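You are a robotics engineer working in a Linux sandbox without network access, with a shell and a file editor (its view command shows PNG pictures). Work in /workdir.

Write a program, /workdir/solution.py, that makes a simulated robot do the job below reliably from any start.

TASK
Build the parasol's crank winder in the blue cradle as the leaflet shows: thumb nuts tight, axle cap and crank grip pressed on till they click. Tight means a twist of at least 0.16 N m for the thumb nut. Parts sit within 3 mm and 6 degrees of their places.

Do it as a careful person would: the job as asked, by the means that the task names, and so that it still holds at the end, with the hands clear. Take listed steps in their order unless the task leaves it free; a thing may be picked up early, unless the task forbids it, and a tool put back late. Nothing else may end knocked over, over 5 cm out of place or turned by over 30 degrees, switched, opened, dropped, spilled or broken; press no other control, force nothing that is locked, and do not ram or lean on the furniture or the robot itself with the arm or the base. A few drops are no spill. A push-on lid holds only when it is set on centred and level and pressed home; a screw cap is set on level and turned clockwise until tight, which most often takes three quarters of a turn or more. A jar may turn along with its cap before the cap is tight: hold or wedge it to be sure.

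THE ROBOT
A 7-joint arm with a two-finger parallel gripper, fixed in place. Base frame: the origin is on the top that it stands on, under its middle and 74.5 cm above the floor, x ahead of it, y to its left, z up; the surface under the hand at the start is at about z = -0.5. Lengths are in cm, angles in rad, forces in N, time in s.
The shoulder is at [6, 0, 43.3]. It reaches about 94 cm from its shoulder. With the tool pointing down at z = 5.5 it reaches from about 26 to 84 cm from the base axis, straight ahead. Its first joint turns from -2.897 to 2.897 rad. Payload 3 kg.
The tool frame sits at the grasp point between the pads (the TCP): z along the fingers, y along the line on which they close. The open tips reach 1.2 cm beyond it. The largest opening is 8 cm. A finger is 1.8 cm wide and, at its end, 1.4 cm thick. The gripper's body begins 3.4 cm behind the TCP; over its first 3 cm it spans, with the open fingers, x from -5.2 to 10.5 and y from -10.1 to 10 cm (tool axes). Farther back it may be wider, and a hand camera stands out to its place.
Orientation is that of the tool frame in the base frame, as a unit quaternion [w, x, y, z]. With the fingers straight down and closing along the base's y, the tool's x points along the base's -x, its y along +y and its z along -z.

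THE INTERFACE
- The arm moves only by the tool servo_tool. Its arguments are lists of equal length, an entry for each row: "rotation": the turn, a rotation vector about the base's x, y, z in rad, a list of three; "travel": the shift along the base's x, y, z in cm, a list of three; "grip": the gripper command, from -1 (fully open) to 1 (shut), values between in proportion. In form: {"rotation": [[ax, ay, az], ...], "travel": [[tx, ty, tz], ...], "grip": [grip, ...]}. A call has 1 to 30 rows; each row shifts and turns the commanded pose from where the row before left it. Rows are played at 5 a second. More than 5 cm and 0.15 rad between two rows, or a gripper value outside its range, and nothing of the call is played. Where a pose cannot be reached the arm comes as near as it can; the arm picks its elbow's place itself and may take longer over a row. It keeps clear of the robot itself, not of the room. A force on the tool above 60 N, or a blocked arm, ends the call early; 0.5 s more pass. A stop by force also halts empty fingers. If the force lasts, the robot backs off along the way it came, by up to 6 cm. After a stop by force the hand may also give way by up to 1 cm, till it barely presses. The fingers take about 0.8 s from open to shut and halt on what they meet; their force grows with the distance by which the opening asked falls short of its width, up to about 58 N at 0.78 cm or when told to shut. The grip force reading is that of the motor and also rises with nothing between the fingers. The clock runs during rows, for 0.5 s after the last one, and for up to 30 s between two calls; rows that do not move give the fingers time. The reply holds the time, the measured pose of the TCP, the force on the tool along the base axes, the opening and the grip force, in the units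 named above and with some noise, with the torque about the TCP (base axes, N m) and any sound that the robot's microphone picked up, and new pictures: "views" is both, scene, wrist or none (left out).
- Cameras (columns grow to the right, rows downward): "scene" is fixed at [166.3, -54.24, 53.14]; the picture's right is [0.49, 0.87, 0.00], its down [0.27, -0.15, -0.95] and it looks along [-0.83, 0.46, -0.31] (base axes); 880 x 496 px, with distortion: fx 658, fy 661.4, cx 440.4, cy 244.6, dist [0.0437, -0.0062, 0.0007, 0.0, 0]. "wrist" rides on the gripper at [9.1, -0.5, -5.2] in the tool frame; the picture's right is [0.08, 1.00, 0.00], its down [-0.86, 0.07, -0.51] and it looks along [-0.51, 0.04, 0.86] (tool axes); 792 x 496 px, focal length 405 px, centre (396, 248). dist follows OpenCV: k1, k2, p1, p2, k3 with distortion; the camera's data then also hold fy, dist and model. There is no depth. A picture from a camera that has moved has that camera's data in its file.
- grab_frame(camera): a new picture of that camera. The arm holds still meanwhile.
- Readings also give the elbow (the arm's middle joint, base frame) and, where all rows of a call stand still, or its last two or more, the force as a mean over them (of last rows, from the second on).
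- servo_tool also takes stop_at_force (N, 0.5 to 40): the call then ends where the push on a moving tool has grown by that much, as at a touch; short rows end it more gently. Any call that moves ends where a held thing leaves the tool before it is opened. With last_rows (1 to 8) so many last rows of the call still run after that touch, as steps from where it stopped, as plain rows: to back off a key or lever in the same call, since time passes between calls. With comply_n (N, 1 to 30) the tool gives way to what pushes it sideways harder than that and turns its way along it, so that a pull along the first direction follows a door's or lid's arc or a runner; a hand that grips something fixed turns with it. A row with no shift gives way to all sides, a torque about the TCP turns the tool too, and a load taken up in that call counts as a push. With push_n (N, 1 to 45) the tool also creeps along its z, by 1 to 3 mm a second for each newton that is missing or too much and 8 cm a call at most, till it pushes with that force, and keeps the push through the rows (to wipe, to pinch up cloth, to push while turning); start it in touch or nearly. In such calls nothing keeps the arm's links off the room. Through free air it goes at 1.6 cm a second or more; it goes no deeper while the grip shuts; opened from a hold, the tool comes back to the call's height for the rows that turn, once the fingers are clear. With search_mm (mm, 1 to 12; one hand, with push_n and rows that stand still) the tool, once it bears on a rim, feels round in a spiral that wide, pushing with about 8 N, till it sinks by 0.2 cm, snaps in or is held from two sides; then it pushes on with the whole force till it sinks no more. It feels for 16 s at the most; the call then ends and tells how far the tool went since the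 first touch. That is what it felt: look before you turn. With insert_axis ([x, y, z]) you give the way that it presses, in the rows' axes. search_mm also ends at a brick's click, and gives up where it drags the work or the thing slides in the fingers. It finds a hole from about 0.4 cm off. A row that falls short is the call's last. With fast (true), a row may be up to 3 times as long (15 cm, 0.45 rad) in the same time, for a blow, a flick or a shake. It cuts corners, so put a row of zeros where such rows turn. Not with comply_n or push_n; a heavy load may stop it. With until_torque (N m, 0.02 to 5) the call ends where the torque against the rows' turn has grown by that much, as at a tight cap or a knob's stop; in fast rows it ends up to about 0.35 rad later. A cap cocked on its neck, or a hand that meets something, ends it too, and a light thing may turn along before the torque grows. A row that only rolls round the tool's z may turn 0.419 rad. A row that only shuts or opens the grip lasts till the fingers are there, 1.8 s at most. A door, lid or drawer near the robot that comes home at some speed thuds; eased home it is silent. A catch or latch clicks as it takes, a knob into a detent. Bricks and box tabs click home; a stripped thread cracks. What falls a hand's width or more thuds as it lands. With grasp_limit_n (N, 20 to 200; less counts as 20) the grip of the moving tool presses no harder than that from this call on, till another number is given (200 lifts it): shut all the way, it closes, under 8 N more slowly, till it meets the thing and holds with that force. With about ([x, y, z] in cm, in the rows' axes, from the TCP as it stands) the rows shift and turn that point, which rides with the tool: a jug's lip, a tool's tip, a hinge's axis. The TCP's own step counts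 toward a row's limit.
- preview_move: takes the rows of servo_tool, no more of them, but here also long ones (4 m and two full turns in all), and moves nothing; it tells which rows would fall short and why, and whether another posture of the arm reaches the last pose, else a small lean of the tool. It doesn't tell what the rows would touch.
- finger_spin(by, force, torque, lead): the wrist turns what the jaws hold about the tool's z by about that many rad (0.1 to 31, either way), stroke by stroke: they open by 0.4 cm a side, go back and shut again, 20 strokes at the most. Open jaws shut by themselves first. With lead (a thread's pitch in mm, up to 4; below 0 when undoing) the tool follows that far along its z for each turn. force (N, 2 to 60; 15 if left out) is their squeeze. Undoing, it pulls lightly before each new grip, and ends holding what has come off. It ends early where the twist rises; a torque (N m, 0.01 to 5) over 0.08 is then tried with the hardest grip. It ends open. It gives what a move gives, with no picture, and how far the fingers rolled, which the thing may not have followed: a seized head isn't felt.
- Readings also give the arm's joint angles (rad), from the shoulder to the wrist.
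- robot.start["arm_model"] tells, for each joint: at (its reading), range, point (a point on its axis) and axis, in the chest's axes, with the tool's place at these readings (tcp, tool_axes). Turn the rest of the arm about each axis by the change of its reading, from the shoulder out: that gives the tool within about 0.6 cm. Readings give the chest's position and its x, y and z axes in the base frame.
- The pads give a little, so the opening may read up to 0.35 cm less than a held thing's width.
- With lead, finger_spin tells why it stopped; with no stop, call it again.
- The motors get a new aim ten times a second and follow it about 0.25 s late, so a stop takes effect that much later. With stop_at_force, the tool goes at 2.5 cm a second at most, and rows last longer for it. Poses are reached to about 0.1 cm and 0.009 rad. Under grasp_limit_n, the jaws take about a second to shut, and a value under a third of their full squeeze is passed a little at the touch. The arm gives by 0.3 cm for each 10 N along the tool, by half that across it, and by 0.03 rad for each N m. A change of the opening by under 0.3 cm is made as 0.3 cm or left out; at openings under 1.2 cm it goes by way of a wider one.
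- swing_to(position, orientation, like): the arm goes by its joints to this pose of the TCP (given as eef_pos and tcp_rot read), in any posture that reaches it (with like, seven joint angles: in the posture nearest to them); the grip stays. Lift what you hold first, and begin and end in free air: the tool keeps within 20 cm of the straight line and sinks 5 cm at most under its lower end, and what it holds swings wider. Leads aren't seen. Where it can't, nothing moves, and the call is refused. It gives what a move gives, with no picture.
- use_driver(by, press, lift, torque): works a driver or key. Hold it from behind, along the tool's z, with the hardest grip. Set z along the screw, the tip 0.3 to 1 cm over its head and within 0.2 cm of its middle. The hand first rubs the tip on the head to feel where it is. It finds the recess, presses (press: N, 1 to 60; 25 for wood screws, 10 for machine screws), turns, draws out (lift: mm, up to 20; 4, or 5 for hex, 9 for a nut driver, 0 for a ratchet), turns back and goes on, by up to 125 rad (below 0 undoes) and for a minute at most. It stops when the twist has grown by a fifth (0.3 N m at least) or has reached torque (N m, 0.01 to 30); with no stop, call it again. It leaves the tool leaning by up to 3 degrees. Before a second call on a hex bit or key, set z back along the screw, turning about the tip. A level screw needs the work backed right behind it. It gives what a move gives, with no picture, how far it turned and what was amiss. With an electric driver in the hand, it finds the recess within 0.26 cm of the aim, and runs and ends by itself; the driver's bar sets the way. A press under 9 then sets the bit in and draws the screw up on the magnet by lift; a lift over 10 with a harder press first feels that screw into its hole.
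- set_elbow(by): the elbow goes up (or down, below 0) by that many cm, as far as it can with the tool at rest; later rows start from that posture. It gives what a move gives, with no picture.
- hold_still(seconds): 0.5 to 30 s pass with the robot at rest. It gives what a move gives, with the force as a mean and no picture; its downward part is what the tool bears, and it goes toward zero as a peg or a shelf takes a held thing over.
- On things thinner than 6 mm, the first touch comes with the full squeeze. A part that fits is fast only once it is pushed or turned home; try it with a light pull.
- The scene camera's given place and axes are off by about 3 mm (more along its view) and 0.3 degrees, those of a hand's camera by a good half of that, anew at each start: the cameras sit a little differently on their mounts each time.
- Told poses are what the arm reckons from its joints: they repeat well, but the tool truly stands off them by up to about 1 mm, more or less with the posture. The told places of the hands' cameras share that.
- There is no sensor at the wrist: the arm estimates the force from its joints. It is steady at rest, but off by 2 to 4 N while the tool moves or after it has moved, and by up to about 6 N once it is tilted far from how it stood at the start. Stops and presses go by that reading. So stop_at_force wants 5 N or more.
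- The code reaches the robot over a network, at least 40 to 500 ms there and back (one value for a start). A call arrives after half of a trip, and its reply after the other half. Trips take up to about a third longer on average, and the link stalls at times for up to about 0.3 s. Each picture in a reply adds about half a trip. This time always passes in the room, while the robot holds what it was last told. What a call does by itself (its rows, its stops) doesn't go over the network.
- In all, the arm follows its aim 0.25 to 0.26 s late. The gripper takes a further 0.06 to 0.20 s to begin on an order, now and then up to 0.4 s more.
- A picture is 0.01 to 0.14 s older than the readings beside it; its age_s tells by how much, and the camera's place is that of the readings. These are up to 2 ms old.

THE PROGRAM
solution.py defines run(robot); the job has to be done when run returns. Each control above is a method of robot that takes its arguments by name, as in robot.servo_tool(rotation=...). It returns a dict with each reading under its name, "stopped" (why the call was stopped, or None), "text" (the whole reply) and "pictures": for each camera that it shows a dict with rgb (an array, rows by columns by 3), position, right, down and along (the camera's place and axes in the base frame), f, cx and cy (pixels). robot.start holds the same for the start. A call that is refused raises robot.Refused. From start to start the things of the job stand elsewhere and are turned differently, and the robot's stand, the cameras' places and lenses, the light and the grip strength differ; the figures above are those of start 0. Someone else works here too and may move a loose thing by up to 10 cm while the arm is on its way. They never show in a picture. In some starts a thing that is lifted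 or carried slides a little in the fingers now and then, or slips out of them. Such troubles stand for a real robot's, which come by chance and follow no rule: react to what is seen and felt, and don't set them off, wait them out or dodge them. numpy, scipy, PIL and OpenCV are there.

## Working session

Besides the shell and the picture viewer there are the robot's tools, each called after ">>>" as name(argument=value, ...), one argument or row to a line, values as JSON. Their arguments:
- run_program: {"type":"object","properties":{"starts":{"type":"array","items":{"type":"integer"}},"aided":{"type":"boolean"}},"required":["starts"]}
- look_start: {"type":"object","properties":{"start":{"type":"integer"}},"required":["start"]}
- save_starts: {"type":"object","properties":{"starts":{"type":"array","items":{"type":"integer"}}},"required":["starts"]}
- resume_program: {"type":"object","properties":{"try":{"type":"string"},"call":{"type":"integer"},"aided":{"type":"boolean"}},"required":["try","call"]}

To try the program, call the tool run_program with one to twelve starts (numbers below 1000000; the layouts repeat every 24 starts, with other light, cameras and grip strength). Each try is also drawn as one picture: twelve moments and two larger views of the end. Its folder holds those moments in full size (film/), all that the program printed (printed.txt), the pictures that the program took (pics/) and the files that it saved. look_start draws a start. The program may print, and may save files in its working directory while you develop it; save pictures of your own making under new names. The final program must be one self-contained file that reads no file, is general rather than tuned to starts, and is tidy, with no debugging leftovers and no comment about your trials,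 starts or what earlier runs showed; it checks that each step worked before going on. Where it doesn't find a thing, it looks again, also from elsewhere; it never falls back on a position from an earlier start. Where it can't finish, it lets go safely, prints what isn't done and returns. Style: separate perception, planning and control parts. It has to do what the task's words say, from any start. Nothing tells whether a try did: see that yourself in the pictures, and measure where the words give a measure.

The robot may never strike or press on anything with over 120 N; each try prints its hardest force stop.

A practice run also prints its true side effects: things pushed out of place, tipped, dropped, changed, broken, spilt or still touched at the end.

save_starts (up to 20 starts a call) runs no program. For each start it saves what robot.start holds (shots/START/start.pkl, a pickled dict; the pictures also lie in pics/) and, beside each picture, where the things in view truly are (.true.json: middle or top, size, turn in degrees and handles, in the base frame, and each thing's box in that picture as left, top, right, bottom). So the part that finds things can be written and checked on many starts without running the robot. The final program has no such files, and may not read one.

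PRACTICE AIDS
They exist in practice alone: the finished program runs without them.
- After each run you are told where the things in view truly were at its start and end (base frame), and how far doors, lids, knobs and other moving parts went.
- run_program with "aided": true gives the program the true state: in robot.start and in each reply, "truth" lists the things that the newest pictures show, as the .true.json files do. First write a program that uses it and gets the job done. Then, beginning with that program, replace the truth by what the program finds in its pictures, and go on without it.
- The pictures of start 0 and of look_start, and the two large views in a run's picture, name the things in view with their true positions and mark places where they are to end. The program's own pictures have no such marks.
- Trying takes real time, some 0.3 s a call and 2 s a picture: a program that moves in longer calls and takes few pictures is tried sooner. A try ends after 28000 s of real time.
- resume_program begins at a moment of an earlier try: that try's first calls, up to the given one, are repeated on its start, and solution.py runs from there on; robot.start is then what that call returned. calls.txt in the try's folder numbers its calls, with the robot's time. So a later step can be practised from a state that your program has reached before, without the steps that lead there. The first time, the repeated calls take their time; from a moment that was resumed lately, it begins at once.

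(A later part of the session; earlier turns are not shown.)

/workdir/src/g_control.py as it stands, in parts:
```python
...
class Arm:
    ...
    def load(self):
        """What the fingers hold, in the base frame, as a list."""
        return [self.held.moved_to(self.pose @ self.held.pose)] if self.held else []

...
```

```bash
cd /workdir && cat > dev/v60.py <<'E'
import cv2,json,numpy as np,sys
d=sys.argv[1]; ims=[]
for n in sys.argv[2:]:
    p=json.load(open(f'{d}/pics/{n}_wrist.json')); im=cv2.resize(cv2.imread(f'{d}/pics/{n}_wrist.png'),(528,331),interpolation=cv2.INTER_AREA)
    cv2.putText(im,n+' '+str(np.round(p['position'],0)),(5,20),0,0.6,(0,255,255),1); ims.append(im); print(n,np.round(p['position'],1),np.round(p['along'],2),{k:v for k,v in p.items() if 'time' in k})
while len(ims)%3: ims.append(ims[0]*0)
cv2.imwrite('view/m.png',np.vstack([np.hstack(ims[i:i+3]) for i in range(0,len(ims),3)]))
E
python3 dev/v60.py runs/064_start9603 174 177 181 184 190 215; cat dev/rec.py | head -80; cat dev/dbg.py | head -80
```

```text
174 [42.7 15.2 13.9] [ 0.3   0.43 -0.85] {}
177 [54.9 22.2 13.8] [-0.51 -0.09 -0.85] {}
181 [53.4  2.3 18.5] [-0.51 -0.12 -0.85] {}
184 [48.5 -7.6 18.5] [-0.25  0.46 -0.85] {}
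190 [37.   4.4 15.8] [ 0.49 -0.18 -0.85] {}
215 [45.4 44.3 16.7] [ 0.24  0.46 -0.85] {}
# ---- development recorder ----
import pickle as _pk, time as _tm, sys as _sys, traceback as _tb
class _Rec:
    def __init__(s,robot):
        s._r=robot; s.start=robot.start; s.Refused=robot.Refused; s.calls=[('start',{},s._strip(robot.start))]; s.f=open('calls_log.txt','w'); s.truth=robot.start.get('truth'); s.n=0; s.np=0
    def _strip(s,r):
        r=dict(r); r['pictures']={k:{**p,'rgb':cv2.imencode('.png',p['rgb'],[cv2.IMWRITE_PNG_COMPRESSION,1])[1]} for k,p in (r.get('pictures') or {}).items()}; return r
    def __getattr__(s,name):
        fn=getattr(s._r,name)
        def call(**kw):
            r=fn(**kw); s.calls.append((name,kw,s._strip(r))); s.truth=r.get('truth') or s.truth
            if name=='grab_frame': s.np+=1
            if 'eef_pos' in r:
                s.n+=1
                opt={k:v for k,v in kw.items() if k not in('travel','rotation','grip')}
                extra=[l for l in r['text'].split('\n') if l.split(':')[0] not in ('time','eef_pos','tcp_rot','contact_force','mean force','wrist_torque','opening','gripper_force','joint angles','elbow','chest position','chest axes',"joints allow a turn about the tool's z of")]
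                print(s.n,name[:6],r['time'],np.sum(kw['travel'],0).round(2).tolist() if 'travel' in kw else '',opt or '','->',r['eef_pos'],'F',r.get('mean force',r['contact_force']),'Tz',r['wrist_torque'][2],'op',r['opening'],r['gripper_force'],*extra,file=s.f,flush=True)
            elif name=='preview_move' and 'short' in r['text']: print('  preview',r['text'],file=s.f,flush=True)
            elif name=='grab_frame': print('  pic',s.np,kw['camera'],file=s.f,flush=True)
            return r
        return call
_run=run
def run(robot):
    global REC
    REC=_Rec(robot); keep=_sys.stdout; _sys.stdout=open('log.txt','w',buffering=1); t0=_tm.time(); c0=_tm.process_time()
    np.set_printoptions(suppress=True,precision=3,linewidth=200)
    try: _run(REC)
    except BaseException: _tb.print_exc(file=_sys.stdout)
    print('real %.0f cpu %.0f pics %d mem %d'%(_tm.time()-t0,_tm.process_time()-c0,REC.np,__import__('resource').getrusage(0).ru_maxrss//1024))
    _sys.stdout=keep
    _pk.dump(REC.calls,open('calls.pkl','wb'))
    print(''.join(open('log.txt').readlines()[-2:])[-250:])
def _f(x): return '%.2f'%x if isinstance(x,(float,np.floating)) else ' '.join(map(_f,x)) if isinstance(x,tuple) else str(x)
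def note(*a): print('[%d p%d]'%(REC.n,REC.np),*map(_f,a))
def pp(p): return '%s r%s'%(p.t.round(2),(rotation_vector(p.R)/DEG).round(1))
SHAPES=dict(CASE=CASE,HOOD=HOOD,BLOCK=BLOCK,BUSH=BUSH,CAP=CAP,PAWL=PAWL,SPOOL=SPOOL,GRIP=GRIP,NUT=NUT,RATCHET=RATCHET,CRANK=CRANK,AXLE=AXLE,CRADLE=CRADLE,LEAFLET=LEAFLET)
def nm(s): return [k for k,v in SHAPES.items() if v is s][0]
def dump(job):
    e=lambda b:(nm(b.shape),rotation_vector(b.pose.R).tolist(),b.pose.t.tolist(),float(b.scale)); s=job.scene; a=job.arm
    st=dict(cradle=e(s.cradle),leaflet=e(s.leaflet),loose=[e(b) for b in s.loose],built=[e(b) for b in s.built],held=a.held and e(a.held),width=float(a.width),mount=(rotation_vector(a.mount.error.R).tolist(),a.mount.error.t.tolist()),aim=(rotation_vector(a.aim.R).tolist(),a.aim.t.tolist()),places=np.array(job.places).tolist(),last=None if job.last_seen is None else job.last_seen.tolist())
    n=len(REC.calls)-1+globals().get('BASE',0); open('state_%d.txt'%n,'w').write(repr(st)); return 'STATE %d'%n
if 'STATE' in globals():
    def _restore(job,st=STATE):
        d=lambda e:Body(SHAPES[e[0]],Pose(rotation(e[1]),e[2]),e[3]); s=job.scene; a=job.arm
        s.cradle,s.leaflet,s.loose,s.built=d(st['cradle']),d(st['leaflet']),[d(e) for e in st['loose']],[d(e) for e in st['built']]
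        a.held=st['held'] and d(st['held']); a.width=st['width']; a.mount.error=Pose(rotation(st['mount'][0]),st['mount'][1]); a.aim=Pose(rotation(st['aim'][0]),st['aim'][1])
        job.places=list(np.array(st['places'])); job.last_seen=st['last'] and np.array(st['last']); return True
    Builder.survey=_restore
    if STATE['built']: Builder.clear_cradle=lambda job:True
```

View /workdir/view/m.png

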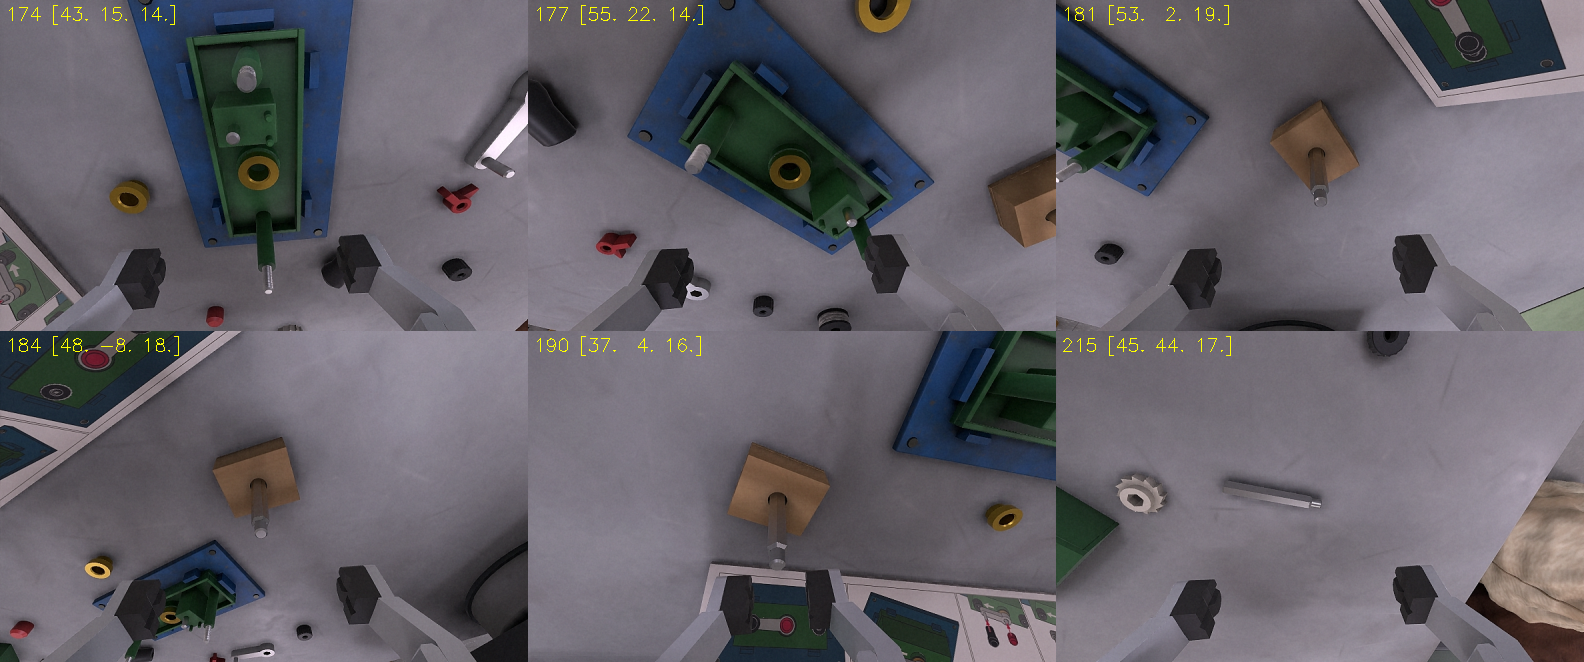

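```bash
cd /workdir && cat > dev/probe.py <<'E'
import cv2
def run(robot):
    s=robot.start
    print({k:s.get(k) for k in ('time','eef_pos','tcp_rot','contact_force','wrist_torque','opening','stopped','heard')})
    for c in ('wrist','scene'):
        r=robot.grab_frame(camera=c)
        cv2.imwrite('probe_%s.png'%c,r['pictures'][c]['rgb'][...,::-1])
        print([{k:v for k,v in t.items() if k not in('box','size')} for t in r.get('truth',[]) if t['name'] in('hex axle','wooden axle block')])
E
cp dev/probe.py solution.py
```

```text
(no output)
```

>>> resume_program(
  try="064_start9603",
  call=164,
  aided=true,
)

```text
start 9603: the program ran to its end; ended at 303 s after 2 calls; force stops 0; side effects: cw axle is still touched; picture: runs/065_start9603/film.png
truly, at the start (base frame, cm): green winder case middle [41.9, -18.8, 2.8], turned 141.0 degrees; brass bush middle [51.3, 42.5, 0.2], turned 44.0 degrees; hex axle middle [44.7, 0.4, 4.0], turned 67.0 degrees; cord spool middle [23.9, 13.4, 0.3], turned 167.0 degrees; ratchet wheel middle [62.2, 44.8, 0.2], turned -62.0 degrees; red pawl middle [37.4, 34.9, 0.1], turned 14.0 degrees; green hood middle [74.0, 43.7, 2.0], turned -174.0 degrees; brass bush middle [56.4, 17.3, 0.2], turned 122.0 degrees; crank arm middle [32.8, 30.7, 0.9], turned 36.0 degrees; thumb nut middle [40.6, 45.7, 0.2], turned -96.0 degrees; thumb nut middle [27.7, 22.3, 0.2], turned -150.0 degrees; red axle cap middle [65.2, 34.0, 0.3], turned -76.0 degrees; crank grip middle [49.5, 35.8, 0.6], turned -161.0 degrees; wooden axle block middle [44.7, 0.4, 0.8], turned -139.0 degrees; leaflet middle [71.1, 2.9, 13.8], turned -126.0 degrees
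truly, at the end (base frame, cm): green winder case middle [47.0, 20.5, 3.6], turned -126.0 degrees; brass bush middle [47.4, 21.1, 1.6], turned -6.0 degrees; hex axle middle [44.7, 0.5, 4.0], turned 66.0 degrees; cord spool middle [23.9, 13.4, 0.3], turned 167.0 degrees; ratchet wheel middle [62.2, 44.8, 0.2], turned -62.0 degrees; red pawl middle [37.4, 34.9, 0.1], turned 14.0 degrees; green hood middle [74.0, 43.7, 2.0], turned -174.0 degrees; brass bush middle [56.4, 17.3, 0.2], turned 122.0 degrees; crank arm middle [32.8, 30.7, 0.9], turned 36.0 degrees; thumb nut middle [40.6, 45.7, 0.2], turned -96.0 degrees; thumb nut middle [27.7, 22.3, 0.2], turned -150.0 degrees; red axle cap middle [65.2, 34.0, 0.3], turned -76.0 degrees; crank grip middle [49.5, 35.8, 0.6], turned -161.0 degrees; wooden axle block middle [44.7, 0.4, 0.8], turned -139.0 degrees; leaflet middle [71.1, 2.9, 13.8], turned -126.0 degrees
{'time': 301.2, 'eef_pos': [44.66, 0.51, 5.92], 'tcp_rot': [0.0, 0.208, 0.978, 0.001], 'contact_force': [0.3, 1.3, -0.8], 'wrist_torque': [0.0, 0.11, 0.05], 'opening': 0.99, 'stopped': None, 'heard': None}
[{'name': 'hex axle', 'centre': [44.7, 0.5, 4.0], 'yaw': 66.0, 'tilt': 0, 'foot_top_z': [-0.1, 8.1]}, {'name': 'wooden axle block', 'centre': [44.7, 0.4, 0.8], 'yaw': -139.0, 'tilt': 0, 'foot_top_z': [-0.5, 2.1]}]
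[{'name': 'hex axle', 'centre': [44.7, 0.5, 4.0], 'yaw': 66.0, 'tilt': 0, 'foot_top_z': [-0.1, 8.1]}, {'name': 'wooden axle block', 'centre': [44.7, 0.4, 0.8], 'yaw': -139.0, 'tilt': 0, 'foot_top_z': [-0.5, 2.1]}]
```

>>> resume_program(
  try="064_start9603",
  call=166,
  aided=true,
)

```text
start 9603: the program ran to its end; ended at 306 s after 2 calls; force stops 0; side effects: cw axle is still touched; picture: runs/066_start9603/film.png
truly, at the start (base frame, cm): green winder case middle [41.9, -18.8, 2.8], turned 141.0 degrees; brass bush middle [51.3, 42.5, 0.2], turned 44.0 degrees; hex axle middle [44.7, 0.4, 4.0], turned 67.0 degrees; cord spool middle [23.9, 13.4, 0.3], turned 167.0 degrees; ratchet wheel middle [62.2, 44.8, 0.2], turned -62.0 degrees; red pawl middle [37.4, 34.9, 0.1], turned 14.0 degrees; green hood middle [74.0, 43.7, 2.0], turned -174.0 degrees; brass bush middle [56.4, 17.3, 0.2], turned 122.0 degrees; crank arm middle [32.8, 30.7, 0.9], turned 36.0 degrees; thumb nut middle [40.6, 45.7, 0.2], turned -96.0 degrees; thumb nut middle [27.7, 22.3, 0.2], turned -150.0 degrees; red axle cap middle [65.2, 34.0, 0.3], turned -76.0 degrees; crank grip middle [49.5, 35.8, 0.6], turned -161.0 degrees; wooden axle block middle [44.7, 0.4, 0.8], turned -139.0 degrees; leaflet middle [71.1, 2.9, 13.8], turned -126.0 degrees
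truly, at the end (base frame, cm): green winder case middle [47.0, 20.5, 3.6], turned -126.0 degrees; brass bush middle [47.4, 21.1, 1.6], turned -6.0 degrees; hex axle middle [44.7, 0.5, 8.3], turned 66.0 degrees; cord spool middle [23.9, 13.4, 0.3], turned 167.0 degrees; ratchet wheel middle [62.2, 44.8, 0.2], turned -62.0 degrees; red pawl middle [37.4, 34.9, 0.1], turned 14.0 degrees; green hood middle [74.0, 43.7, 2.0], turned -174.0 degrees; brass bush middle [56.4, 17.3, 0.2], turned 122.0 degrees; crank arm middle [32.8, 30.7, 0.9], turned 36.0 degrees; thumb nut middle [40.6, 45.7, 0.2], turned -96.0 degrees; thumb nut middle [27.7, 22.3, 0.2], turned -150.0 degrees; red axle cap middle [65.2, 34.0, 0.3], turned -76.0 degrees; crank grip middle [49.5, 35.8, 0.6], turned -161.0 degrees; wooden axle block middle [44.7, 0.4, 0.8], turned -139.0 degrees; leaflet middle [71.1, 2.9, 13.8], turned -126.0 degrees
{'time': 304.7, 'eef_pos': [44.66, 0.5, 10.19], 'tcp_rot': [0.0, 0.208, 0.978, 0.001], 'contact_force': [0.7, 0.2, -3.4], 'wrist_torque': [0.07, 0.11, 0.05], 'opening': 1.05, 'stopped': None, 'heard': None}
[{'name': 'hex axle', 'centre': [44.7, 0.5, 8.3], 'yaw': 66.0, 'tilt': 0, 'foot_top_z': [4.2, 12.4]}, {'name': 'wooden axle block', 'centre': [44.7, 0.4, 0.8], 'yaw': -139.0, 'tilt': 0, 'foot_top_z': [-0.5, 2.1]}]
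[{'name': 'hex axle', 'centre': [44.7, 0.5, 8.3], 'yaw': 66.0, 'tilt': 0, 'foot_top_z': [4.2, 12.4]}, {'name': 'wooden axle block', 'centre': [44.7, 0.4, 0.8], 'yaw': -139.0, 'tilt': 0, 'foot_top_z': [-0.5, 2.1]}]
```

>>> resume_program(
  try="064_start9603",
  call=167,
  aided=true,
)

```text
start 9603: the program ran to its end; ended at 313 s after 2 calls; force stops 0; side effects: none; picture: runs/067_start9603/film.png
truly, at the start (base frame, cm): green winder case middle [41.9, -18.8, 2.8], turned 141.0 degrees; brass bush middle [51.3, 42.5, 0.2], turned 44.0 degrees; hex axle middle [44.7, 0.4, 4.0], turned 67.0 degrees; cord spool middle [23.9, 13.4, 0.3], turned 167.0 degrees; ratchet wheel middle [62.2, 44.8, 0.2], turned -62.0 degrees; red pawl middle [37.4, 34.9, 0.1], turned 14.0 degrees; green hood middle [74.0, 43.7, 2.0], turned -174.0 degrees; brass bush middle [56.4, 17.3, 0.2], turned 122.0 degrees; crank arm middle [32.8, 30.7, 0.9], turned 36.0 degrees; thumb nut middle [40.6, 45.7, 0.2], turned -96.0 degrees; thumb nut middle [27.7, 22.3, 0.2], turned -150.0 degrees; red axle cap middle [65.2, 34.0, 0.3], turned -76.0 degrees; crank grip middle [49.5, 35.8, 0.6], turned -161.0 degrees; wooden axle block middle [44.7, 0.4, 0.8], turned -139.0 degrees; leaflet middle [71.1, 2.9, 13.8], turned -126.0 degrees
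truly, at the end (base frame, cm): green winder case middle [47.0, 20.5, 3.6], turned -126.0 degrees; brass bush middle [47.4, 21.1, 1.6], turned -6.0 degrees; hex axle middle [44.6, 0.6, 4.0], turned 72.0 degrees; cord spool middle [23.9, 13.4, 0.3], turned 167.0 degrees; ratchet wheel middle [62.2, 44.8, 0.2], turned -62.0 degrees; red pawl middle [37.4, 34.9, 0.1], turned 14.0 degrees; green hood middle [74.0, 43.7, 2.0], turned -174.0 degrees; brass bush middle [56.4, 17.3, 0.2], turned 122.0 degrees; crank arm middle [32.8, 30.7, 0.9], turned 36.0 degrees; thumb nut middle [40.6, 45.7, 0.2], turned -96.0 degrees; thumb nut middle [27.7, 22.3, 0.2], turned -150.0 degrees; red axle cap middle [65.2, 34.0, 0.3], turned -76.0 degrees; crank grip middle [49.5, 35.8, 0.6], turned -161.0 degrees; wooden axle block middle [44.7, 0.4, 0.8], turned -139.0 degrees; leaflet middle [71.1, 2.9, 13.8], turned -126.0 degrees
{'time': 311.8, 'eef_pos': [55.08, 13.02, 7.88], 'tcp_rot': [-0.001, 0.997, 0.071, 0.0], 'contact_force': [-0.3, -0.2, -1.6], 'wrist_torque': [0.16, 0.01, 0.05], 'opening': 0.0, 'stopped': None, 'heard': None}
[{'name': 'hex axle', 'centre': [44.6, 0.6, 4.0], 'yaw': 72.0, 'tilt': 0, 'foot_top_z': [-0.1, 8.1]}, {'name': 'wooden axle block', 'centre': [44.7, 0.4, 0.8], 'yaw': -139.0, 'tilt': 0, 'foot_top_z': [-0.5, 2.1]}]
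[{'name': 'hex axle', 'centre': [44.6, 0.6, 4.0], 'yaw': 72.0, 'tilt': 0, 'foot_top_z': [-0.1, 8.1]}, {'name': 'wooden axle block', 'centre': [44.7, 0.4, 0.8], 'yaw': -139.0, 'tilt': 0, 'foot_top_z': [-0.5, 2.1]}]
```

```bash
cd /workdir && cp dev/final_v3.py solution.py; ls runs | tail -4
```

```text
064_start9609
065_start9603
066_start9603
067_start9603
```

```bash
cd /workdir; cat src/e_plan.py
```

```text
# ======================================================================================
# Planning: reach, clearance and routes
# ======================================================================================

SLIDE = 1.0  # extra room under a carried part, which may slide down in the fingers


class Trouble(Exception):
    """A step did not work out."""


def pointing_down(yaw):
    """The tool's axes with the fingers down and the camera on the side given by `yaw`."""
    return np.c_[heading(yaw), np.cross(-UP, heading(yaw)), -UP]


class Kinematics:
    """The arm's reach, with its elbow up."""

    KEEP_OFF_BODY = 16.0  # from the middle of the forearm to the axis of the robot's trunk

    def __init__(self, start):
        model = start["arm_model"]
        points = np.array(model["point"])
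        self.shoulder = points[0] + start["chest position"]
        self.upper, self.fore = np.linalg.norm(points[3] - points[1]), np.linalg.norm(points[4] - points[3])
        self.hand = abs((model["tcp"] - points[5]) @ model["axis"][6])
        self.offset = np.linalg.norm(np.cross(model["tcp"] - points[5], model["axis"][6]))
        self.crook = angle_between(points[4] - points[3], model["axis"][4])
        self.range = np.array(model["range"])
        self.mid_turn = np.pi - self.range[6].mean()

    def polar(self, point):
        x, y = np.asarray(point)[:2] - self.shoulder[:2]
        return np.arctan2(y, x), np.hypot(x, y)

    def solve(self, poses):
        """For each tool pose: its slack to the nearest limit (1 is ample, below 0 out of reach), and the
        middles of balls that cover the wrist and forearm, wherever they may swing as the arm picks its posture."""
        axes, tcp = np.array([p.R for p in poses]), np.array([p.t for p in poses])
        along = axes[:, :, 2]
        flange = tcp - self.hand * along - self.shoulder
        hinge = unit(np.cross(UP, flange))
        for _ in range(4):
            out = unit(np.cross(along, hinge))
            wrist = flange - self.offset * out
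            radial, span = unit(wrist * (1, 1, 0)), np.linalg.norm(wrist, axis=1)
            lateral = np.cross(UP, radial)
            opening = (self.upper ** 2 + span ** 2 - self.fore ** 2) / (2 * self.upper * span)
            pitch = np.arccos(wrist[:, 2] / span) - np.arccos(np.clip(opening, -1, 1))
            elbow = self.upper * (radial * np.sin(pitch)[:, None] + UP * np.cos(pitch)[:, None])
            dip = np.arctan2(((wrist - elbow) * radial).sum(1), (wrist - elbow)[:, 2]) + self.crook
            forearm = radial * np.sin(dip)[:, None] + UP * np.cos(dip)[:, None]
            hinge = np.cross(forearm, along)
            hinge = unit(hinge * np.sign((hinge * lateral).sum(1))[:, None] + 0.02 * lateral)
        twist = np.arccos(np.clip((hinge * lateral).sum(1), -1, 1))
        bend = np.arctan2((np.cross(forearm, along) * hinge).sum(1), (forearm * along).sum(1))
        roll = np.arctan2((axes[:, :, 1] * out).sum(1), -(axes[:, :, 0] * out).sum(1))
        swing = np.interp(bend, (-0.5, 0, 1), (2.0, 1.0, 0.25))[:, None, None] * np.linspace(-1, 1, 5)[:, None]
        outs = out[:, None] * np.cos(swing) + np.cross(along, out)[:, None] * np.sin(swing)
        wrists = flange[:, None] - self.offset * outs
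        bulge = 6.5 * np.cross(outs, along[:, None])  # the forearm passes the wrist on its left
        balls = np.concatenate([wrists + share * (elbow[:, None] - wrists) + side * bulge
                                for share, side in ((0, 0), (0.25, 0), (0.02, 1), (0.2, 0.9))], axis=1)
        slack = np.min([
            (self.upper + self.fore - 0.15 - span) / 3,
            (span - 23) / 3,
            (np.linalg.norm(balls[..., :2], axis=2).min(1) - self.KEEP_OFF_BODY) / 2,
            (bend - self.range[5, 0] - 0.05) / 0.3,
            np.maximum((1.35 - twist) / 0.3, 0.5 - np.abs(bend)),
            (np.ptp(self.range[6]) / 2 - 0.1 - np.abs(wrap(roll - self.range[6].mean()))) / 0.4,
            (self.range[0, 1] - 0.1 - np.abs(np.arctan2(wrist[:, 1], wrist[:, 0]))) / 0.3], axis=0)
        return np.minimum(slack, 1), balls + self.shoulder

    def unroll(self, pose):
        """A tool pose as bearing, radius, height, turn and two leans, which the joints can blend."""
        bearing, radius = self.polar(pose.t)
        lean = turn_between(-UP, pose.axis)
        side = rotation(-lean) @ pose.R[:, 0]
        turn = self.mid_turn + wrap(np.arctan2(side[1], side[0]) - bearing - self.mid_turn)
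        return np.array([bearing, radius, pose.t[2], turn, *(rotation(-UP * bearing) @ lean)[:2]])

    def roll_up(self, values):
        bearing, radius, z, turn = values[:4]
        lean = rotation(UP * bearing) @ (*values[4:], 0)
        x, y, _ = self.shoulder + radius * heading(bearing)
        return Pose(rotation(lean) @ pointing_down(bearing + turn), (x, y, z))

    def blend(self, stops, stride=3.0):
        """Closely spaced poses along the stops (as given by unroll)."""
        poses = []
        for a, b in zip(stops, stops[1:]):
            bearing, radius, z, turn = np.abs(b - a)[:4]
            travel = np.linalg.norm([bearing * max(a[1], b[1]), radius, z])
            count = int(max(travel / stride, (bearing + turn + np.linalg.norm((b - a)[4:])) / 0.13)) + 1
            if not poses or np.abs(b - a).max() > 1e-3:
                poses += [self.roll_up(a + (b - a) * k / count) for k in range(1, count + 1)]
        return poses


def skin(x0, x1, y0, y1, z0, z1, step):
    """Points all over a box's faces."""
    marks = [np.linspace(a, b, int(np.ceil((b - a) / step)) + 1) for a, b in ((x0, x1), (y0, y1), (z0, z1))]
    grid = np.stack(np.meshgrid(*marks, indexing="ij"), -1)
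    outer = np.ones(grid.shape[:3], bool)
    outer[1:-1, 1:-1, :-1] = False
    return grid[outer]


HAND_POINTS = np.concatenate([
    skin(-2.1, 2.1, -10.1, 10.1, -4.0, -3.4, 0.6), skin(-2.8, 2.8, -10.2, 10.2, -10.5, -6.0, 1.5),
    skin(-5.2, -3.0, -1.9, 1.9, -8.0, -4.4, 0.7), skin(2.5, 7.5, -1.0, 1.0, -7.0, -6.5, 0.7),
    skin(6.6, 11.4, -2.2, 2.2, -8.0, -4.4, 0.8), [(*xy, z) for xy in ring(5.0, 16) for z in (-12, -16, -21, -27)],
    [(*xy, -11.5) for xy in ring(8.5, 24)]])
FINGER_POINTS = np.concatenate([
    skin(-0.5, 0.5, 0, 1.4, 1.0, 1.17, 0.35), skin(-0.88, 0.88, 0, 1.45, -0.6, 0.85, 0.4),
    skin(-1.0, 1.0, 1.2, 2.1, -1.6, -1.5, 0.45), skin(-1.1, 1.1, 1.3, 2.7, -3.4, -2.5, 0.5)])


def hand_points(opening):
    finger = FINGER_POINTS + (0, opening / 2, 0)
    return np.concatenate([HAND_POINTS, finger, finger * (1, -1, 1)])


class Relief:
    """A height map of what stands on the table, to keep the hand clear of it."""

    CELL = 0.125
    CORNER = np.array([-70.0, -112.0])
    SIZE = (1440, 1792)
    MARGINS = (0.125, 0.25, 0.5, 1.0, 2.0)
    PLATFORM = Shape(prism(rectangle(-21, 15.6, -14, 21.5), 0, 10.5))
    WALL = np.c_[rectangle(-150, 150, 20, 150), np.full(4, 200)]  # behind the leaflet, with its margin

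    def __init__(self, table, bodies):
        self.table = table
        heights = np.zeros(self.SIZE, np.int16)
        slabs = [body(solid.rings[k:k + 2]).reshape(-1, 3) for body in [*bodies, Body(self.PLATFORM, Pose())]
                 for solid in body.shape.solids if not solid.hole for k in range(len(solid.rings) - 1)]
        for slab in sorted(slabs, key=lambda s: s[:, 2].max()):
            self._draw(heights, slab)
        self.layers = [cv2.dilate(heights, disc(margin / self.CELL)) for margin in self.MARGINS]
        for layer, leaflet in itertools.product(self.layers, [body for body in bodies if body.shape is LEAFLET]):
            self._draw(layer, leaflet(self.WALL))

    def _draw(self, heights, slab):
        corners = np.round(((slab[:, :2] - self.CORNER) / self.CELL - 0.5) * 8).astype(np.int32)
        cv2.fillConvexPoly(heights, cv2.convexHull(corners[:, ::-1].copy()),
                           int(100 * (slab[:, 2].max() - self.table)), shift=3)

    def _cells(self, points):
        cells = np.clip(((points[..., :2] - self.CORNER) / self.CELL).astype(int), 0, np.array(self.SIZE) - 1)
        return cells[..., 0] * self.SIZE[1] + cells[..., 1]

    def beneath(self, points):
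        """How high the things near each point stand above the table."""
        return self.layers[-1].take(self._cells(points)) / 100

    def clearance(self, points):
        """The margin that each set of points keeps to the things (0 where it touches them or the table)."""
        cells, above = self._cells(points), 100 * (points[..., 2] - self.table)
        kept = np.zeros(points.shape[:-2])
        for margin, layer in zip(self.MARGINS, self.layers):
            ground = layer.take(cells)
            kept[(above > np.where(ground > 0, ground + 100 * (margin - self.MARGINS[0]), 5)).all(-1)] = margin
        return kept


class Planner:
    """Chooses poses and routes that the arm reaches without touching anything."""

    def __init__(self, start):
        self.kinematics = Kinematics(start)

    def assess(self, poses, relief, points, least_slack=0.0):
        """For each tool pose, the arm's slack and the clearance of `points` (tool frame) and of the arm."""
        slack, balls = self.kinematics.solve(poses)
        clearance = np.zeros(len(poses))
        girth = np.r_[np.c_[ring(6.0, 8), np.zeros(8)], np.c_[ring(4.5, 8), np.full(8, -4.5)], [-6.0 * UP]]
        for k in np.flatnonzero(slack >= least_slack):
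            forearm = (balls[k][:, None] + girth).reshape(-1, 3)
            if np.r_[poses[k](HAND_POINTS), forearm][:, 2].min() > relief.table + 0.4:
                clearance[k] = relief.clearance(np.r_[poses[k](points), forearm])
        return slack, clearance

    def routes(self, start, goal, relief, points):
        """Ways from one tool pose to another, up, across and down: lowest first, those that strain the joints last."""
        kinematics, strained = self.kinematics, []
        a, b = kinematics.unroll(start), kinematics.unroll(goal)
        at_ends = [min(relief.clearance(pose(points)), 0.125) for pose in (start, goal)]
        if flat_distance(start.t, goal.t) < 15:
            direct = kinematics.blend([a, b])
            if self.assess(direct, relief, points)[1].min() >= 1 and relief.clearance(start(points)) >= 1:
                yield direct
        rises = (0, 3, 6, 10, 15, 21, 28, 36)
        for rise, tucked in [*itertools.product(rises, (None, 68)), *itertools.product(rises[3:], [42])]:
            climbs = []
            for end in (a, b):
                over = np.r_[end[:2], max(min(a[2], b[2]) + rise, end[2]), end[3:]]
                climbs.append([end, np.r_[end[:2], min(over[2], end[2] + 4), end[3:]], over])
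                if tucked:
                    over[1], over[4:] = np.clip(over[1], 34, tucked), 0
                    over[3] = np.clip(over[3], kinematics.mid_turn - 2, kinematics.mid_turn + 2)
            legs = [kinematics.blend(stops) for stops in (climbs[0], [climbs[0][-1], climbs[1][-1]], climbs[1][::-1])]
            if all(self.assess(leg, relief, points, -np.inf)[1].min() >= need
                   for leg, need in zip(legs, (at_ends[0], 2, at_ends[1]))):
                route = [pose for leg in legs for pose in leg]
                slack = kinematics.solve(route)[0].min()
                if slack > -0.05:
                    yield route
                else:
                    strained.append((rise / 20 - slack, route))
        yield from (route for _, route in sorted(strained, key=lambda pair: pair[0]))

    def low_routes(self, start, goal, relief, points, load):
        """Ways to carry a load (points in the tool frame), best first: low, and over bare table where that can be."""
        kinematics, found = self.kinematics, []
        a, b = kinematics.unroll(start), kinematics.unroll(goal)
        for via in [(start.t + goal.t) / 2, *ring(11, 12, goal.t[:2])]:
            c = np.r_[kinematics.polar(via), b[2:]]
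            c[3:] -= (b - a)[3:] * np.clip(1 - flat_distance(start.t, via) / 10, 0, 0.5)
            poses = kinematics.blend([stop * (1, 1, 0, 1, 1, 1) for stop in (a, a, c, b)], stride=1.5)
            swept = np.array([pose(points) for pose in poses])
            carried = np.array([pose(load) for pose in poses])
            below = relief.beneath(carried).max(1)
            heights = np.maximum((relief.beneath(swept) - swept[..., 2]).max(1),
                                 below + SLIDE * (below > 0) - carried[..., 2].min(1))
            heights = ndimage.maximum_filter(heights + 1.2, 3)
            poses = [pose.shifted(UP * (relief.table + height)) for pose, height in zip(poses, heights)]
            found.append((np.sum(heights + 2 * below + 4 * (below > 0)), [start, *poses, goal]))
        for _, poses in sorted(found, key=lambda pair: pair[0]):
            route = kinematics.blend([kinematics.unroll(pose) for pose in poses], stride=2.0)
            clearance = self.assess(route, relief, points, least_slack=-1)[1]
            if clearance[np.argmax(clearance > 0):].min() > 0:
                yield route

    def viewpoints(self, target, distance, camera, relief, points, side=None, avoid=(), lowest=0.0, slant=32 * DEG):
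        """Tool poses, best first, that show a point from about a distance and from a side (a yaw)."""
        bearing = self.kinematics.polar(target)[0]
        poses, costs = [], []
        for turn, lean, off_axis, stretch in itertools.product(
                np.arange(70, 381, 15) * DEG, np.array([0, 15, 30, -15]) * DEG,
                np.array([12, 22, 32, 42]) * DEG, (1, 1.2, 1.5, 1.9, 2.5)):
            axes = rotation(-heading(bearing + np.pi / 2) * lean) @ pointing_down(bearing + turn)
            sight = axes @ (-np.sin(off_axis), 0, np.cos(off_axis))
            pose = Pose(axes, target - sight * distance * stretch - axes @ camera.t)
            if pose.t[2] < relief.table + lowest:
                continue
            cost = 3 * abs(lean) + 2 * abs(angle_between(sight, -UP) - slant) + 3 * np.log(stretch)
            cost += 0 if side is None else 0.5 * abs(wrap(bearing + turn - side))
            cost += sum(4 * max(0, 40 * DEG - angle_between(sight, target - eye)) for eye in avoid)
            poses.append(pose)
            costs.append(cost)
        for k in np.argsort(costs):
            slack, clearance = self.assess([poses[k]], relief, points)
            if slack[0] > 0.25 and clearance[0] >= 2:
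                yield poses[k]

    def tour(self, points, sample, relief, hull, start):
        """A few tool poses, in a short order, whose pictures between them show the points of the table."""
        kinematics = self.kinematics
        bearings = [kinematics.polar(point)[0] for point in points]
        poses = [kinematics.roll_up([bearing, radius, relief.table + 22, turn * DEG, 0, 0])
                 for bearing in np.linspace(min(bearings, default=0), max(bearings, default=0), 14)
                 for radius in range(30, 75, 7) for turn in (90, 135, 180, 225, 270, 360)]
        slack, clearance = self.assess(poses, relief, hull)
        poses = list(itertools.compress(poses, (slack > 0.3) & (clearance >= 2)))
        as_seen = [(sample.tool @ pose.inv)(points) for pose in poses]
        covers = np.array([sample.shows(seen, sample.blockers) & sample.frames(sample.project(seen), 25)
                           & (np.linalg.norm(seen - sample.pose.t, axis=1) < 44) for seen in as_seen])
        need, chosen = np.ones(len(points)), []
        while poses and len(chosen) < 12 and (covers @ need).max() >= 5:
            best = np.argmax(covers @ need)
            chosen.append(poses[best])
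            need[covers[best]] = np.where(need[covers[best]] == 1, 0.25, 0)
        ordered = [start]
        while chosen:
            here = kinematics.unroll(ordered[-1])
            chosen.sort(key=lambda pose: np.abs(kinematics.unroll(pose) - here)[:4] @ (40, 1, 1, 25))
            ordered.append(chosen.pop(0))
        return ordered[1:]
```

```bash
cd /workdir && cat src/f_grasp.py; cat dev/ed.py dev/final.py; head -30 dev/lib.py
```

```text
# ======================================================================================
# Planning: the leaflet's steps, and how to hold each part
# ======================================================================================

PAD_MIDDLE, PAD_HALF, PAD_ROUNDING = 0.33, 0.44, 0.44
FULL_OPENING = 8.0
ALL_ROUND, ACROSS_FLATS = range(0, 180, 15), range(0, 180, 60)
TILTS = np.arange(-49, 50, 7) * DEG
UPRIGHT = 14 * DEG


class Pinch:
    """Where the pads hold an upright part: the point between their tips, and the ways (degrees) they may close."""

    def __init__(self, width, tips, yaws=ALL_ROUND):
        self.width, self.tips, self.yaws = width, tips, yaws

    def on(self, body):
        return [(body(self.tips), body.pose.yaw + yaw * DEG, self.width * body.scale) for yaw in self.yaws]


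def any_pinches(body, askew=0.2, cell=0.1):
    """All level pinches (tips, yaw, width) on a body however it lies, whose two contacts are at most so far askew."""
    points = body(body.shape.skin)
    along = body.pose.R[:, 0] if abs(body.pose.axis[2]) > 0.95 else body.pose.axis
    for yaw in np.arctan2(along[1], along[0]) + np.array(ALL_ROUND) * DEG:
        frame = Pose.at(*body.middle[:2], body.lowest, yaw) @ Pose.at(y=-body.radius - 1)
        local = frame.inv(points)
        cells = tuple(np.maximum(np.round(local[:, 1:] / cell), 0).astype(int).T)
        sides = np.full((2, cells[0].max() + 10, cells[1].max() + 10), -99, np.float32)
        np.maximum.at(sides[0], cells, local[:, 0])
        np.maximum.at(sides[1], cells, -local[:, 0])
        front, back = (cv2.dilate(side, disc(1.0 / cell)) for side in sides)
        opposed = cv2.dilate(sum(cv2.dilate(side, disc(askew / 2 / cell)) for side in sides), disc(0.5 / cell))
        firm = (opposed > 0.3) & (opposed > front + back - 0.08)
        depth = ndimage.distance_transform_edt(firm) * (np.arange(firm.shape[1]) * cell >= 1.0)
        for _ in range(5):
            i, j = np.unravel_index(np.argmax(depth), depth.shape)
            if depth[i, j] > 0:
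                tips = frame([(front[i, j] - back[i, j]) / 2, i * cell, j * cell - pad_depth(UP)])
                yield tips, yaw, front[i, j] + back[i, j]
                depth[max(i - 3, 0):i + 4, max(j - 3, 0):j + 4] = 0


def pad_depth(way):
    """How far a pad reaches from its middle in a direction given in the tool frame."""
    return PAD_HALF * (abs(way[0]) + abs(way[2])) + PAD_ROUNDING


class Grasp:
    """A hold on a part: the tool's pose in the part's frame, the width between the pads, and their room."""

    def __init__(self, hold, width, room, cost):
        self.hold, self.width, self.cost = hold, width, cost
        self.opening = min(width + 2 * room, FULL_OPENING)


def holds(body, table, pinches, axis=UP, tilts=(0,)):
    """The grasps with these pinches that the part and the table leave room for: along an axis, or tilted from it."""
    lean, itself, weight = rotation(turn_between(UP, axis)), Relief(table, [body]), body(body.shape.bulk.mean(0))
    for (tips, yaw, width), flip, tilt in itertools.product(pinches, (0, np.pi), tilts):
        axes = lean @ rotation(heading(yaw) * tilt) @ pointing_down(yaw + flip + np.pi / 2)
        pads = Pose(axes, tips + UP * pad_depth(axes[2]))
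        tool = pads @ Pose.at(z=-PAD_MIDDLE)
        if width <= FULL_OPENING - 0.6 and itself.clearance(tool(hand_points(width + 1.4))):
            yield Grasp(body.pose.inv @ tool, width, 0, 2 * tilt ** 2 + 0.4 * np.linalg.norm(pads.t - weight))


def hover_over(tool, body):
    """The tool drawn back until its tips are clear of what lies between them."""
    points = tool.inv(body(body.shape.bulk))
    return tool @ Pose.at(z=min(points[np.abs(points[:, 0]) < 1.5, 2].min(initial=0) - 2.2, -2.5))


class Step:
    """One step of the leaflet: a part and its seat on an earlier one, its host.

    The part meets its guide `entry` above the seat; one that is screwed or pressed on comes to rest `short` of it.
    """

    def __init__(self, name, shape, host, seat, entry, *pinches, short=0.0):
        self.name, self.shape, self.host, self.seat = name, shape, host, np.array(seat)
        self.entry, self.pinches, self.short = entry, pinches, short
        self.slender = shape in (AXLE, GRIP)  # better taken lying than stood up on the table

    def ways_down(self):
        """Directions in the part that may point down as it is put aside, and how awkwardly each leaves it."""
        shape, downs, costs = self.shape, [], []
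        corners = shape.edges[:, 0] - shape.bulk.mean(0)
        for rest in shape.rests:
            spins = shape.folds or 36
            too_wide = np.ptp(corners @ np.cross(rest.R[2], UP)) > FULL_OPENING - 1.5 and not self.slender
            cost = 8 * abs(angle_between(rest.axis, UP) - self.slender * np.pi / 2) + 8 * too_wide
            for spin, lean in itertools.product(range(spins), np.array([0, 10, 20, 40, 60, 74]) * DEG):
                down = rotation(UP * 2 * np.pi * spin / spins) @ -rest.R[2]
                leaning = cone(down, lean, 16 if lean else 1)
                if lean:  # only to those sides from which it sinks back
                    farther = cone(down, lean + min(0.3 * lean, 8 * DEG), 16)
                    leaning = leaning[(corners @ farther.T).max(0) > (corners @ leaning.T).max(0)]
                downs.extend(leaning)
                costs.extend([cost + 10 * lean + 2 * min(lean, 20 * DEG)] * len(leaning))
        return np.array(downs), np.array(costs)

    def rightings(self, body, grasps):
        """For each grasp, best first: a cost, the grasp, and the best pose over the origin to leave the part in."""
        downs, awkwardness = self.ways_down()
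        corners = body.shape.edges[:, 0] * body.scale
        depths, options = (corners[ConvexHull(corners).vertices] @ downs.T).max(0), []
        for grasp in grasps:
            hand = grasp.hold(hand_points(grasp.width + 1))
            fall = np.maximum((hand[ConvexHull(hand).vertices] @ downs.T).max(0) + 0.08 - depths, 0)
            _, sideways, ahead = (downs @ grasp.hold.R).T
            costs = grasp.cost + awkwardness + 6 * fall + 6 * np.abs(sideways) + 1 - ahead
            costs[(ahead < np.cos(56 * DEG)) | (fall > 0.7)] = np.inf
            k = np.argmin(costs)
            axes = rotation(turn_between(downs[k], -UP))
            place = [*(-body.scale * axes @ body.shape.middle)[:2], depths[k] + fall[k]]
            options.append((costs[k], grasp, Pose(axes, place)))
        return sorted((option for option in options if option[0] < np.inf), key=lambda option: option[0])


STEPS = [
    Step("case", CASE, CRADLE, (0, 0, PLATE_TOP), 1.15, *[Pinch(5.6, (x, 0, 0.2), [90]) for x in (0, -0.7, 0.7, -1.3)]),
    Step("lower bush", BUSH, CASE, (*AXLE_AT, 0.6), 0.8, Pinch(2.5, (0, 0, 0.95)), short=0.7),
    Step("axle", AXLE, CASE, (*AXLE_AT, 0.6), 1.4, Pinch(1.04, (0, 0, 4.6), ACROSS_FLATS)),
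    Step("spool", SPOOL, CASE, (*AXLE_AT, 2.0), 6.8, Pinch(4.0, (0, 0, 0.15))),
    Step("ratchet wheel", RATCHET, CASE, (*AXLE_AT, 3.6), 5.2, Pinch(2.2, (0, 0, 0.78), ACROSS_FLATS)),
    Step("pawl", PAWL, CASE, (*PAWL_AT, 3.61), 1.15, Pinch(2.75, (0, -0.615, 0.2), [90])),
    Step("hood", HOOD, CASE, (0, 0, 1.4), 7.4, Pinch(5.6, (0, 0, 2.5), [90])),
    Step("first thumb nut", NUT, CASE, (*STUDS_AT[0], 5.4), 1.1, Pinch(2.2, (0, 0, 0.2)), short=0.6),
    Step("second thumb nut", NUT, CASE, (*STUDS_AT[1], 5.4), 1.1, Pinch(2.2, (0, 0, 0.2)), short=0.6),
    Step("upper bush", BUSH, HOOD, (*AXLE_AT, 4.1), 3.3, Pinch(2.5, (0, 0, 0.95)), short=0.7),
    Step("crank arm", CRANK, HOOD, (*AXLE_AT, 5.5), 1.9, Pinch(2.51, (0, 0, 0.15), [90])),
    Step("axle cap", CAP, HOOD, (*AXLE_AT, 6.5), 0.9, Pinch(2.0, (0, 0, 0.3)), short=0.3),
    Step("crank grip", GRIP, CRANK, (CRANK_THROW, 0, 1.0), 1.8, Pinch(2.38, (0, 0, 1.9)), short=0.3),
]


class GraspPlanner(Planner):
    """Chooses how to hold a part so that it can be both taken and put down."""

    def rate(self, poses, relief, opening):
        """A cost for how tight these tool poses are, in reach and in room; infinite where they can't be taken."""
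        slack, clearance = self.assess(poses, relief, hand_points(opening))
        return 2 * (1 - slack.min()) ** 2 + 0.15 / clearance.min() if clearance.min() > 0 else np.inf

    def grasps(self, body, relief, candidates):
        """Those of these grasps that can take a body where it lies, best first."""
        found = []
        for grasp in candidates:
            tool = body.pose @ grasp.hold
            for room in (0.7, 0.35):
                cost = self.rate([tool, hover_over(tool, body), tool.shifted(3 * UP)], relief, grasp.width + 2 * room)
                if cost < np.inf:
                    found.append(Grasp(grasp.hold, grasp.width, room, grasp.cost + cost + 0.2 / room))
                    break
        return sorted(found, key=lambda grasp: grasp.cost)

    def any_grasps(self, body, relief):
        """The grasps that can take a body however it lies, best first; askew ones only if there are no others."""
        candidates = (holds(body, relief.table, any_pinches(body, askew), tilts=TILTS) for askew in (0.2, 0.6))
        return next(filter(None, (self.grasps(body, relief, some) for some in candidates)), [])

    def fittings(self, step, body, seat, relief):
        """Grasps that take a part straight to its seat, each with the part's pose there, best first."""
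        if body.tilt < UPRIGHT:
            pinches = [place for pinch in step.pinches for place in pinch.on(body)]
            grasps = self.grasps(body, relief, holds(body, relief.table, pinches, body.pose.axis))
        else:
            grasps = self.any_grasps(body, relief) if step.slender else []
        turns, found = step.shape.folds or 24, []
        for grasp in grasps:
            slant = angle_between(grasp.hold.axis, -UP)
            for goal in [seat @ Pose.at(yaw=2 * np.pi * k / turns) for k in range(turns) if slant < 57 * DEG]:
                tool = goal @ grasp.hold
                drop = self.drop(step, tool, relief, grasp.width)
                way_down = [tool.shifted(UP * z) for z in (step.entry + 2, drop + min(step.short, 0.3) + 0.1)]
                cost = self.rate(way_down, relief, grasp.width + 0.8)
                found.append((grasp.cost + cost + drop + 4 * slant ** 2, grasp, goal))
        return [(grasp, goal) for cost, grasp, goal in sorted(found, key=lambda option: option[0]) if cost < np.inf]

    def drop(self, step, tool, relief, width):
        """How far above its seat a part that slides down the axle must be let go, for the hand to touch nothing."""
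        if step.entry < 5:
            return 0.0
        heights = np.arange(0, 4, 0.1)
        clear = relief.clearance(tool(hand_points(width + 0.8)) + (heights[:, None, None] - 0.1) * UP) > 0
        return float(heights[np.argmax(clear)])

    def free_spots(self, body, ground, relief):
        """Roomy places in easy reach, best first, within the patch of table outlined by `ground`."""
        outline = ConvexHull(ground[:, :2]).equations
        marks = [np.arange(low, high, 2.0) for low, high in zip(ground.min(0)[:2], ground.max(0)[:2])]
        spots = np.array([(x, y, relief.table) for x, y in itertools.product(*marks)])
        spots = spots[(spots[:, :2] @ outline[:, :2].T + outline[:, 2]).max(1) < -body.radius / 2]
        room = np.zeros(len(spots))
        for radius in np.arange(0, body.radius + 10, 2.0):
            circle = np.c_[ring(radius, 36), np.full(36, 0.5 + max(0, radius - body.radius - 3))]
            room += (room == radius) * 2 * (relief.clearance(spots[:, None] + circle) >= 2)
        radius = np.linalg.norm((spots - self.kinematics.shoulder)[:, :2], axis=1)
        handy = np.clip(radius, 56 if body.tilt > 0.2 else 38, 66)
        cost = np.linalg.norm(spots - body.middle, axis=1) / 10 + np.abs(radius - handy) - room
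        forearm = np.c_[ring(20, 36), np.full(36, 20)]  # how far it may swing out over a spot
        cost[relief.clearance(spots[:, None] + forearm) < 2] += 8
        cost[room < body.radius / 2] = np.inf
        if body.tilt < 0.1:  # an upright part is moved only because its place is bad
            cost[np.linalg.norm((spots - body.middle)[:, :2], axis=1) < 5] += 10
        while np.isfinite(cost.min(initial=np.inf)):
            yield spots[np.argmin(cost)]
            cost[np.linalg.norm(spots - spots[np.argmin(cost)], axis=1) < 7] = np.inf

    def settings_down(self, step, body, seat, grasps, ground, relief):
        """Grasps, each with a pose on the table, that leave a part more upright or easier to get at, best first."""
        spots = list(itertools.islice(self.free_spots(body, ground, relief), 6))
        other_side, second_best = heading(self.kinematics.polar(body.middle)[0] + 50 * DEG) @ body.pose.R, []
        for _, grasp, pose in step.rightings(body, grasps)[:80]:
            stays_fallen = body.tilt > UPRIGHT and angle_between(pose.R[2], body.pose.R[2]) < UPRIGHT
            for goal in self.placings(body.moved_to(pose), grasp, spots, relief, other_side if stays_fallen else UP):
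                if self.fittings(step, body.moved_to(goal), seat, relief):
                    yield grasp, goal
                else:
                    second_best.append((grasp, goal))
            if len(second_best) > 10:
                break
        yield from second_best

    def lettings_go(self, body, hull, ground, relief):
        """Tool poses that leave a held part on the table, with the fingers straight down, however it comes to lie."""
        for spot in self.free_spots(body, ground, relief):
            tool = self.kinematics.roll_up([*self.kinematics.polar(spot), 0, np.pi, 0, 0])
            yield tool.shifted(UP * (relief.table - tool(hull)[:, 2].min()))

    def placings(self, body, grasp, spots, relief, side):
        """For each spot where there is room, the handiest way to turn a held part there: with a side to the robot."""
        for spot in spots:
            away = heading(self.kinematics.polar(spot)[0])
            goals = [Pose.at(*spot, yaw) @ body.pose for yaw in np.arange(0, 360, 20) * DEG]
            goals = [goal for goal in goals if relief.clearance(body.moved_to(goal)(body.shape.bulk) + 0.2 * UP) >= 1]
            costs = [self.rate([(goal @ grasp.hold).shifted(UP * z) for z in (0, 6)], relief, grasp.width + 1)
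                     + 3 * away @ goal.R @ side for goal in goals]
            if min(costs, default=np.inf) < np.inf:
                yield goals[np.argmin(costs)]
def edit(path,*pairs):
    path=path if path[0]=='/' else '/workdir/'+path; s=open(path).read()
    for a,b in pairs:
        if isinstance(a,tuple):
            i=s.index(a[0]); j=s.index(a[1],i) if a[1] else len(s); s=s[:i]+b+s[j:]
        else:
            assert s.count(a)==1,(path,a,s.count(a)); s=s.replace(a,b)
    open(path,'w').write(s)
import glob,re,ast
parts=[open(f).read().rstrip('\n') for f in sorted(glob.glob('/workdir/src/*.py'))]
s='\n\n\n'.join(parts)+'\n'
s=re.sub(r'(?m)^ +note\(.*\n','',s)
compile(s,'solution.py','exec')
open('/workdir/solution.py','w').write(s)
t=ast.parse(s); words=re.findall(r'\w+',s)
for n in ast.walk(t):
    names=[n.name] if isinstance(n,(ast.FunctionDef,ast.ClassDef)) else [n.id] if isinstance(n,ast.Name) and isinstance(n.ctx,ast.Store) else [n.attr] if isinstance(n,ast.Attribute) and isinstance(n.ctx,ast.Store) else []
    for k in names:
        if words.count(k)<2 and not k.startswith('__'): print('unused',k)
    if isinstance(n,ast.FunctionDef):
        st={m.id for m in ast.walk(n) if isinstance(m,ast.Name) and isinstance(m.ctx,ast.Store)}|{a.arg for a in n.args.args}; ld={m.id for m in ast.walk(n) if isinstance(m,ast.Name) and isinstance(m.ctx,ast.Load)}
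        if st-ld-{'_','self'}: print('unused local',n.name,st-ld-{'_','self'})
print(len(s.split('\n')),'lines; long:',[i+1 for i,l in enumerate(s.split('\n')) if len(l)>120], [w for w in ('note','pp','nm','dump','truth') if w in words])
import glob as _g, sys, pickle, json, time
for _f in sorted(_g.glob('/workdir/src/*.py')):
    exec(compile(open(_f).read(),_f,'exec'))
sys.path.insert(0,'/workdir/dev')
from mont import mont
np.set_printoptions(suppress=True,precision=3,linewidth=200)
def overlay(view,bodies,size=400,others=(),zoom=1.15,centre=None,half=None,flip=True,dots=True):
    b=bodies[0]; c=view.project(b.middle if centre is None else centre); h=half or max(20,b.radius/view.pixel_size(b.middle)*zoom)
    k=size/(2*h); M=np.array([[k,0,size/2-k*c[0]],[0,k,size/2-k*c[1]]])
    im=cv2.warpAffine(view.rgb[...,::-1],M,(size,size),flags=cv2.INTER_CUBIC); im=(255*(im/255.)**0.7).astype(np.uint8)
    for b in bodies if dots else []:
        ct=Contour(b,view,[o for o in [*bodies,*others] if o is not b],spacing=max(1.5,5/k))
        if len(ct)==0: continue
        off,w=ct.match(3,0.6)
        for p,ww in zip(ct.pixels@M[:,:2].T+M[:,2],w):
            cv2.circle(im,tuple(np.round(p*16).astype(int)),12,(0,255,255) if ww>0.4 else (255,0,255),-1,cv2.LINE_AA,4)
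    return np.ascontiguousarray(im[::-1,::-1]) if flip else im
def label(im,t): cv2.putText(im,t,(3,14),0,0.45,(255,255,255),1,cv2.LINE_AA); return im
def shot(s):
    d=pickle.load(open(f'/workdir/shots/{s}/start.pkl','rb'))
    t=json.load(open(f'/workdir/shots/{s}/pics/000_scene.true.json'))['things']; return d,t
def calls(run):
    L=pickle.load(open(f'/workdir/runs/{run}/calls.pkl','rb'))
    return L
def views_of(run,mount=None,pick=None):
    """wrist views (and scene views) of a recorded run"""
    mount=mount or Mount(); W=[]; S=[]; n=0
    for name,kw,r in calls(run):
        if 'eef_pos' in r:
            q=r['tcp_rot']; T=Pose(Rotation.from_quat([*q[1:],q[0]]).as_matrix(),r['eef_pos']); op=r['opening']
```

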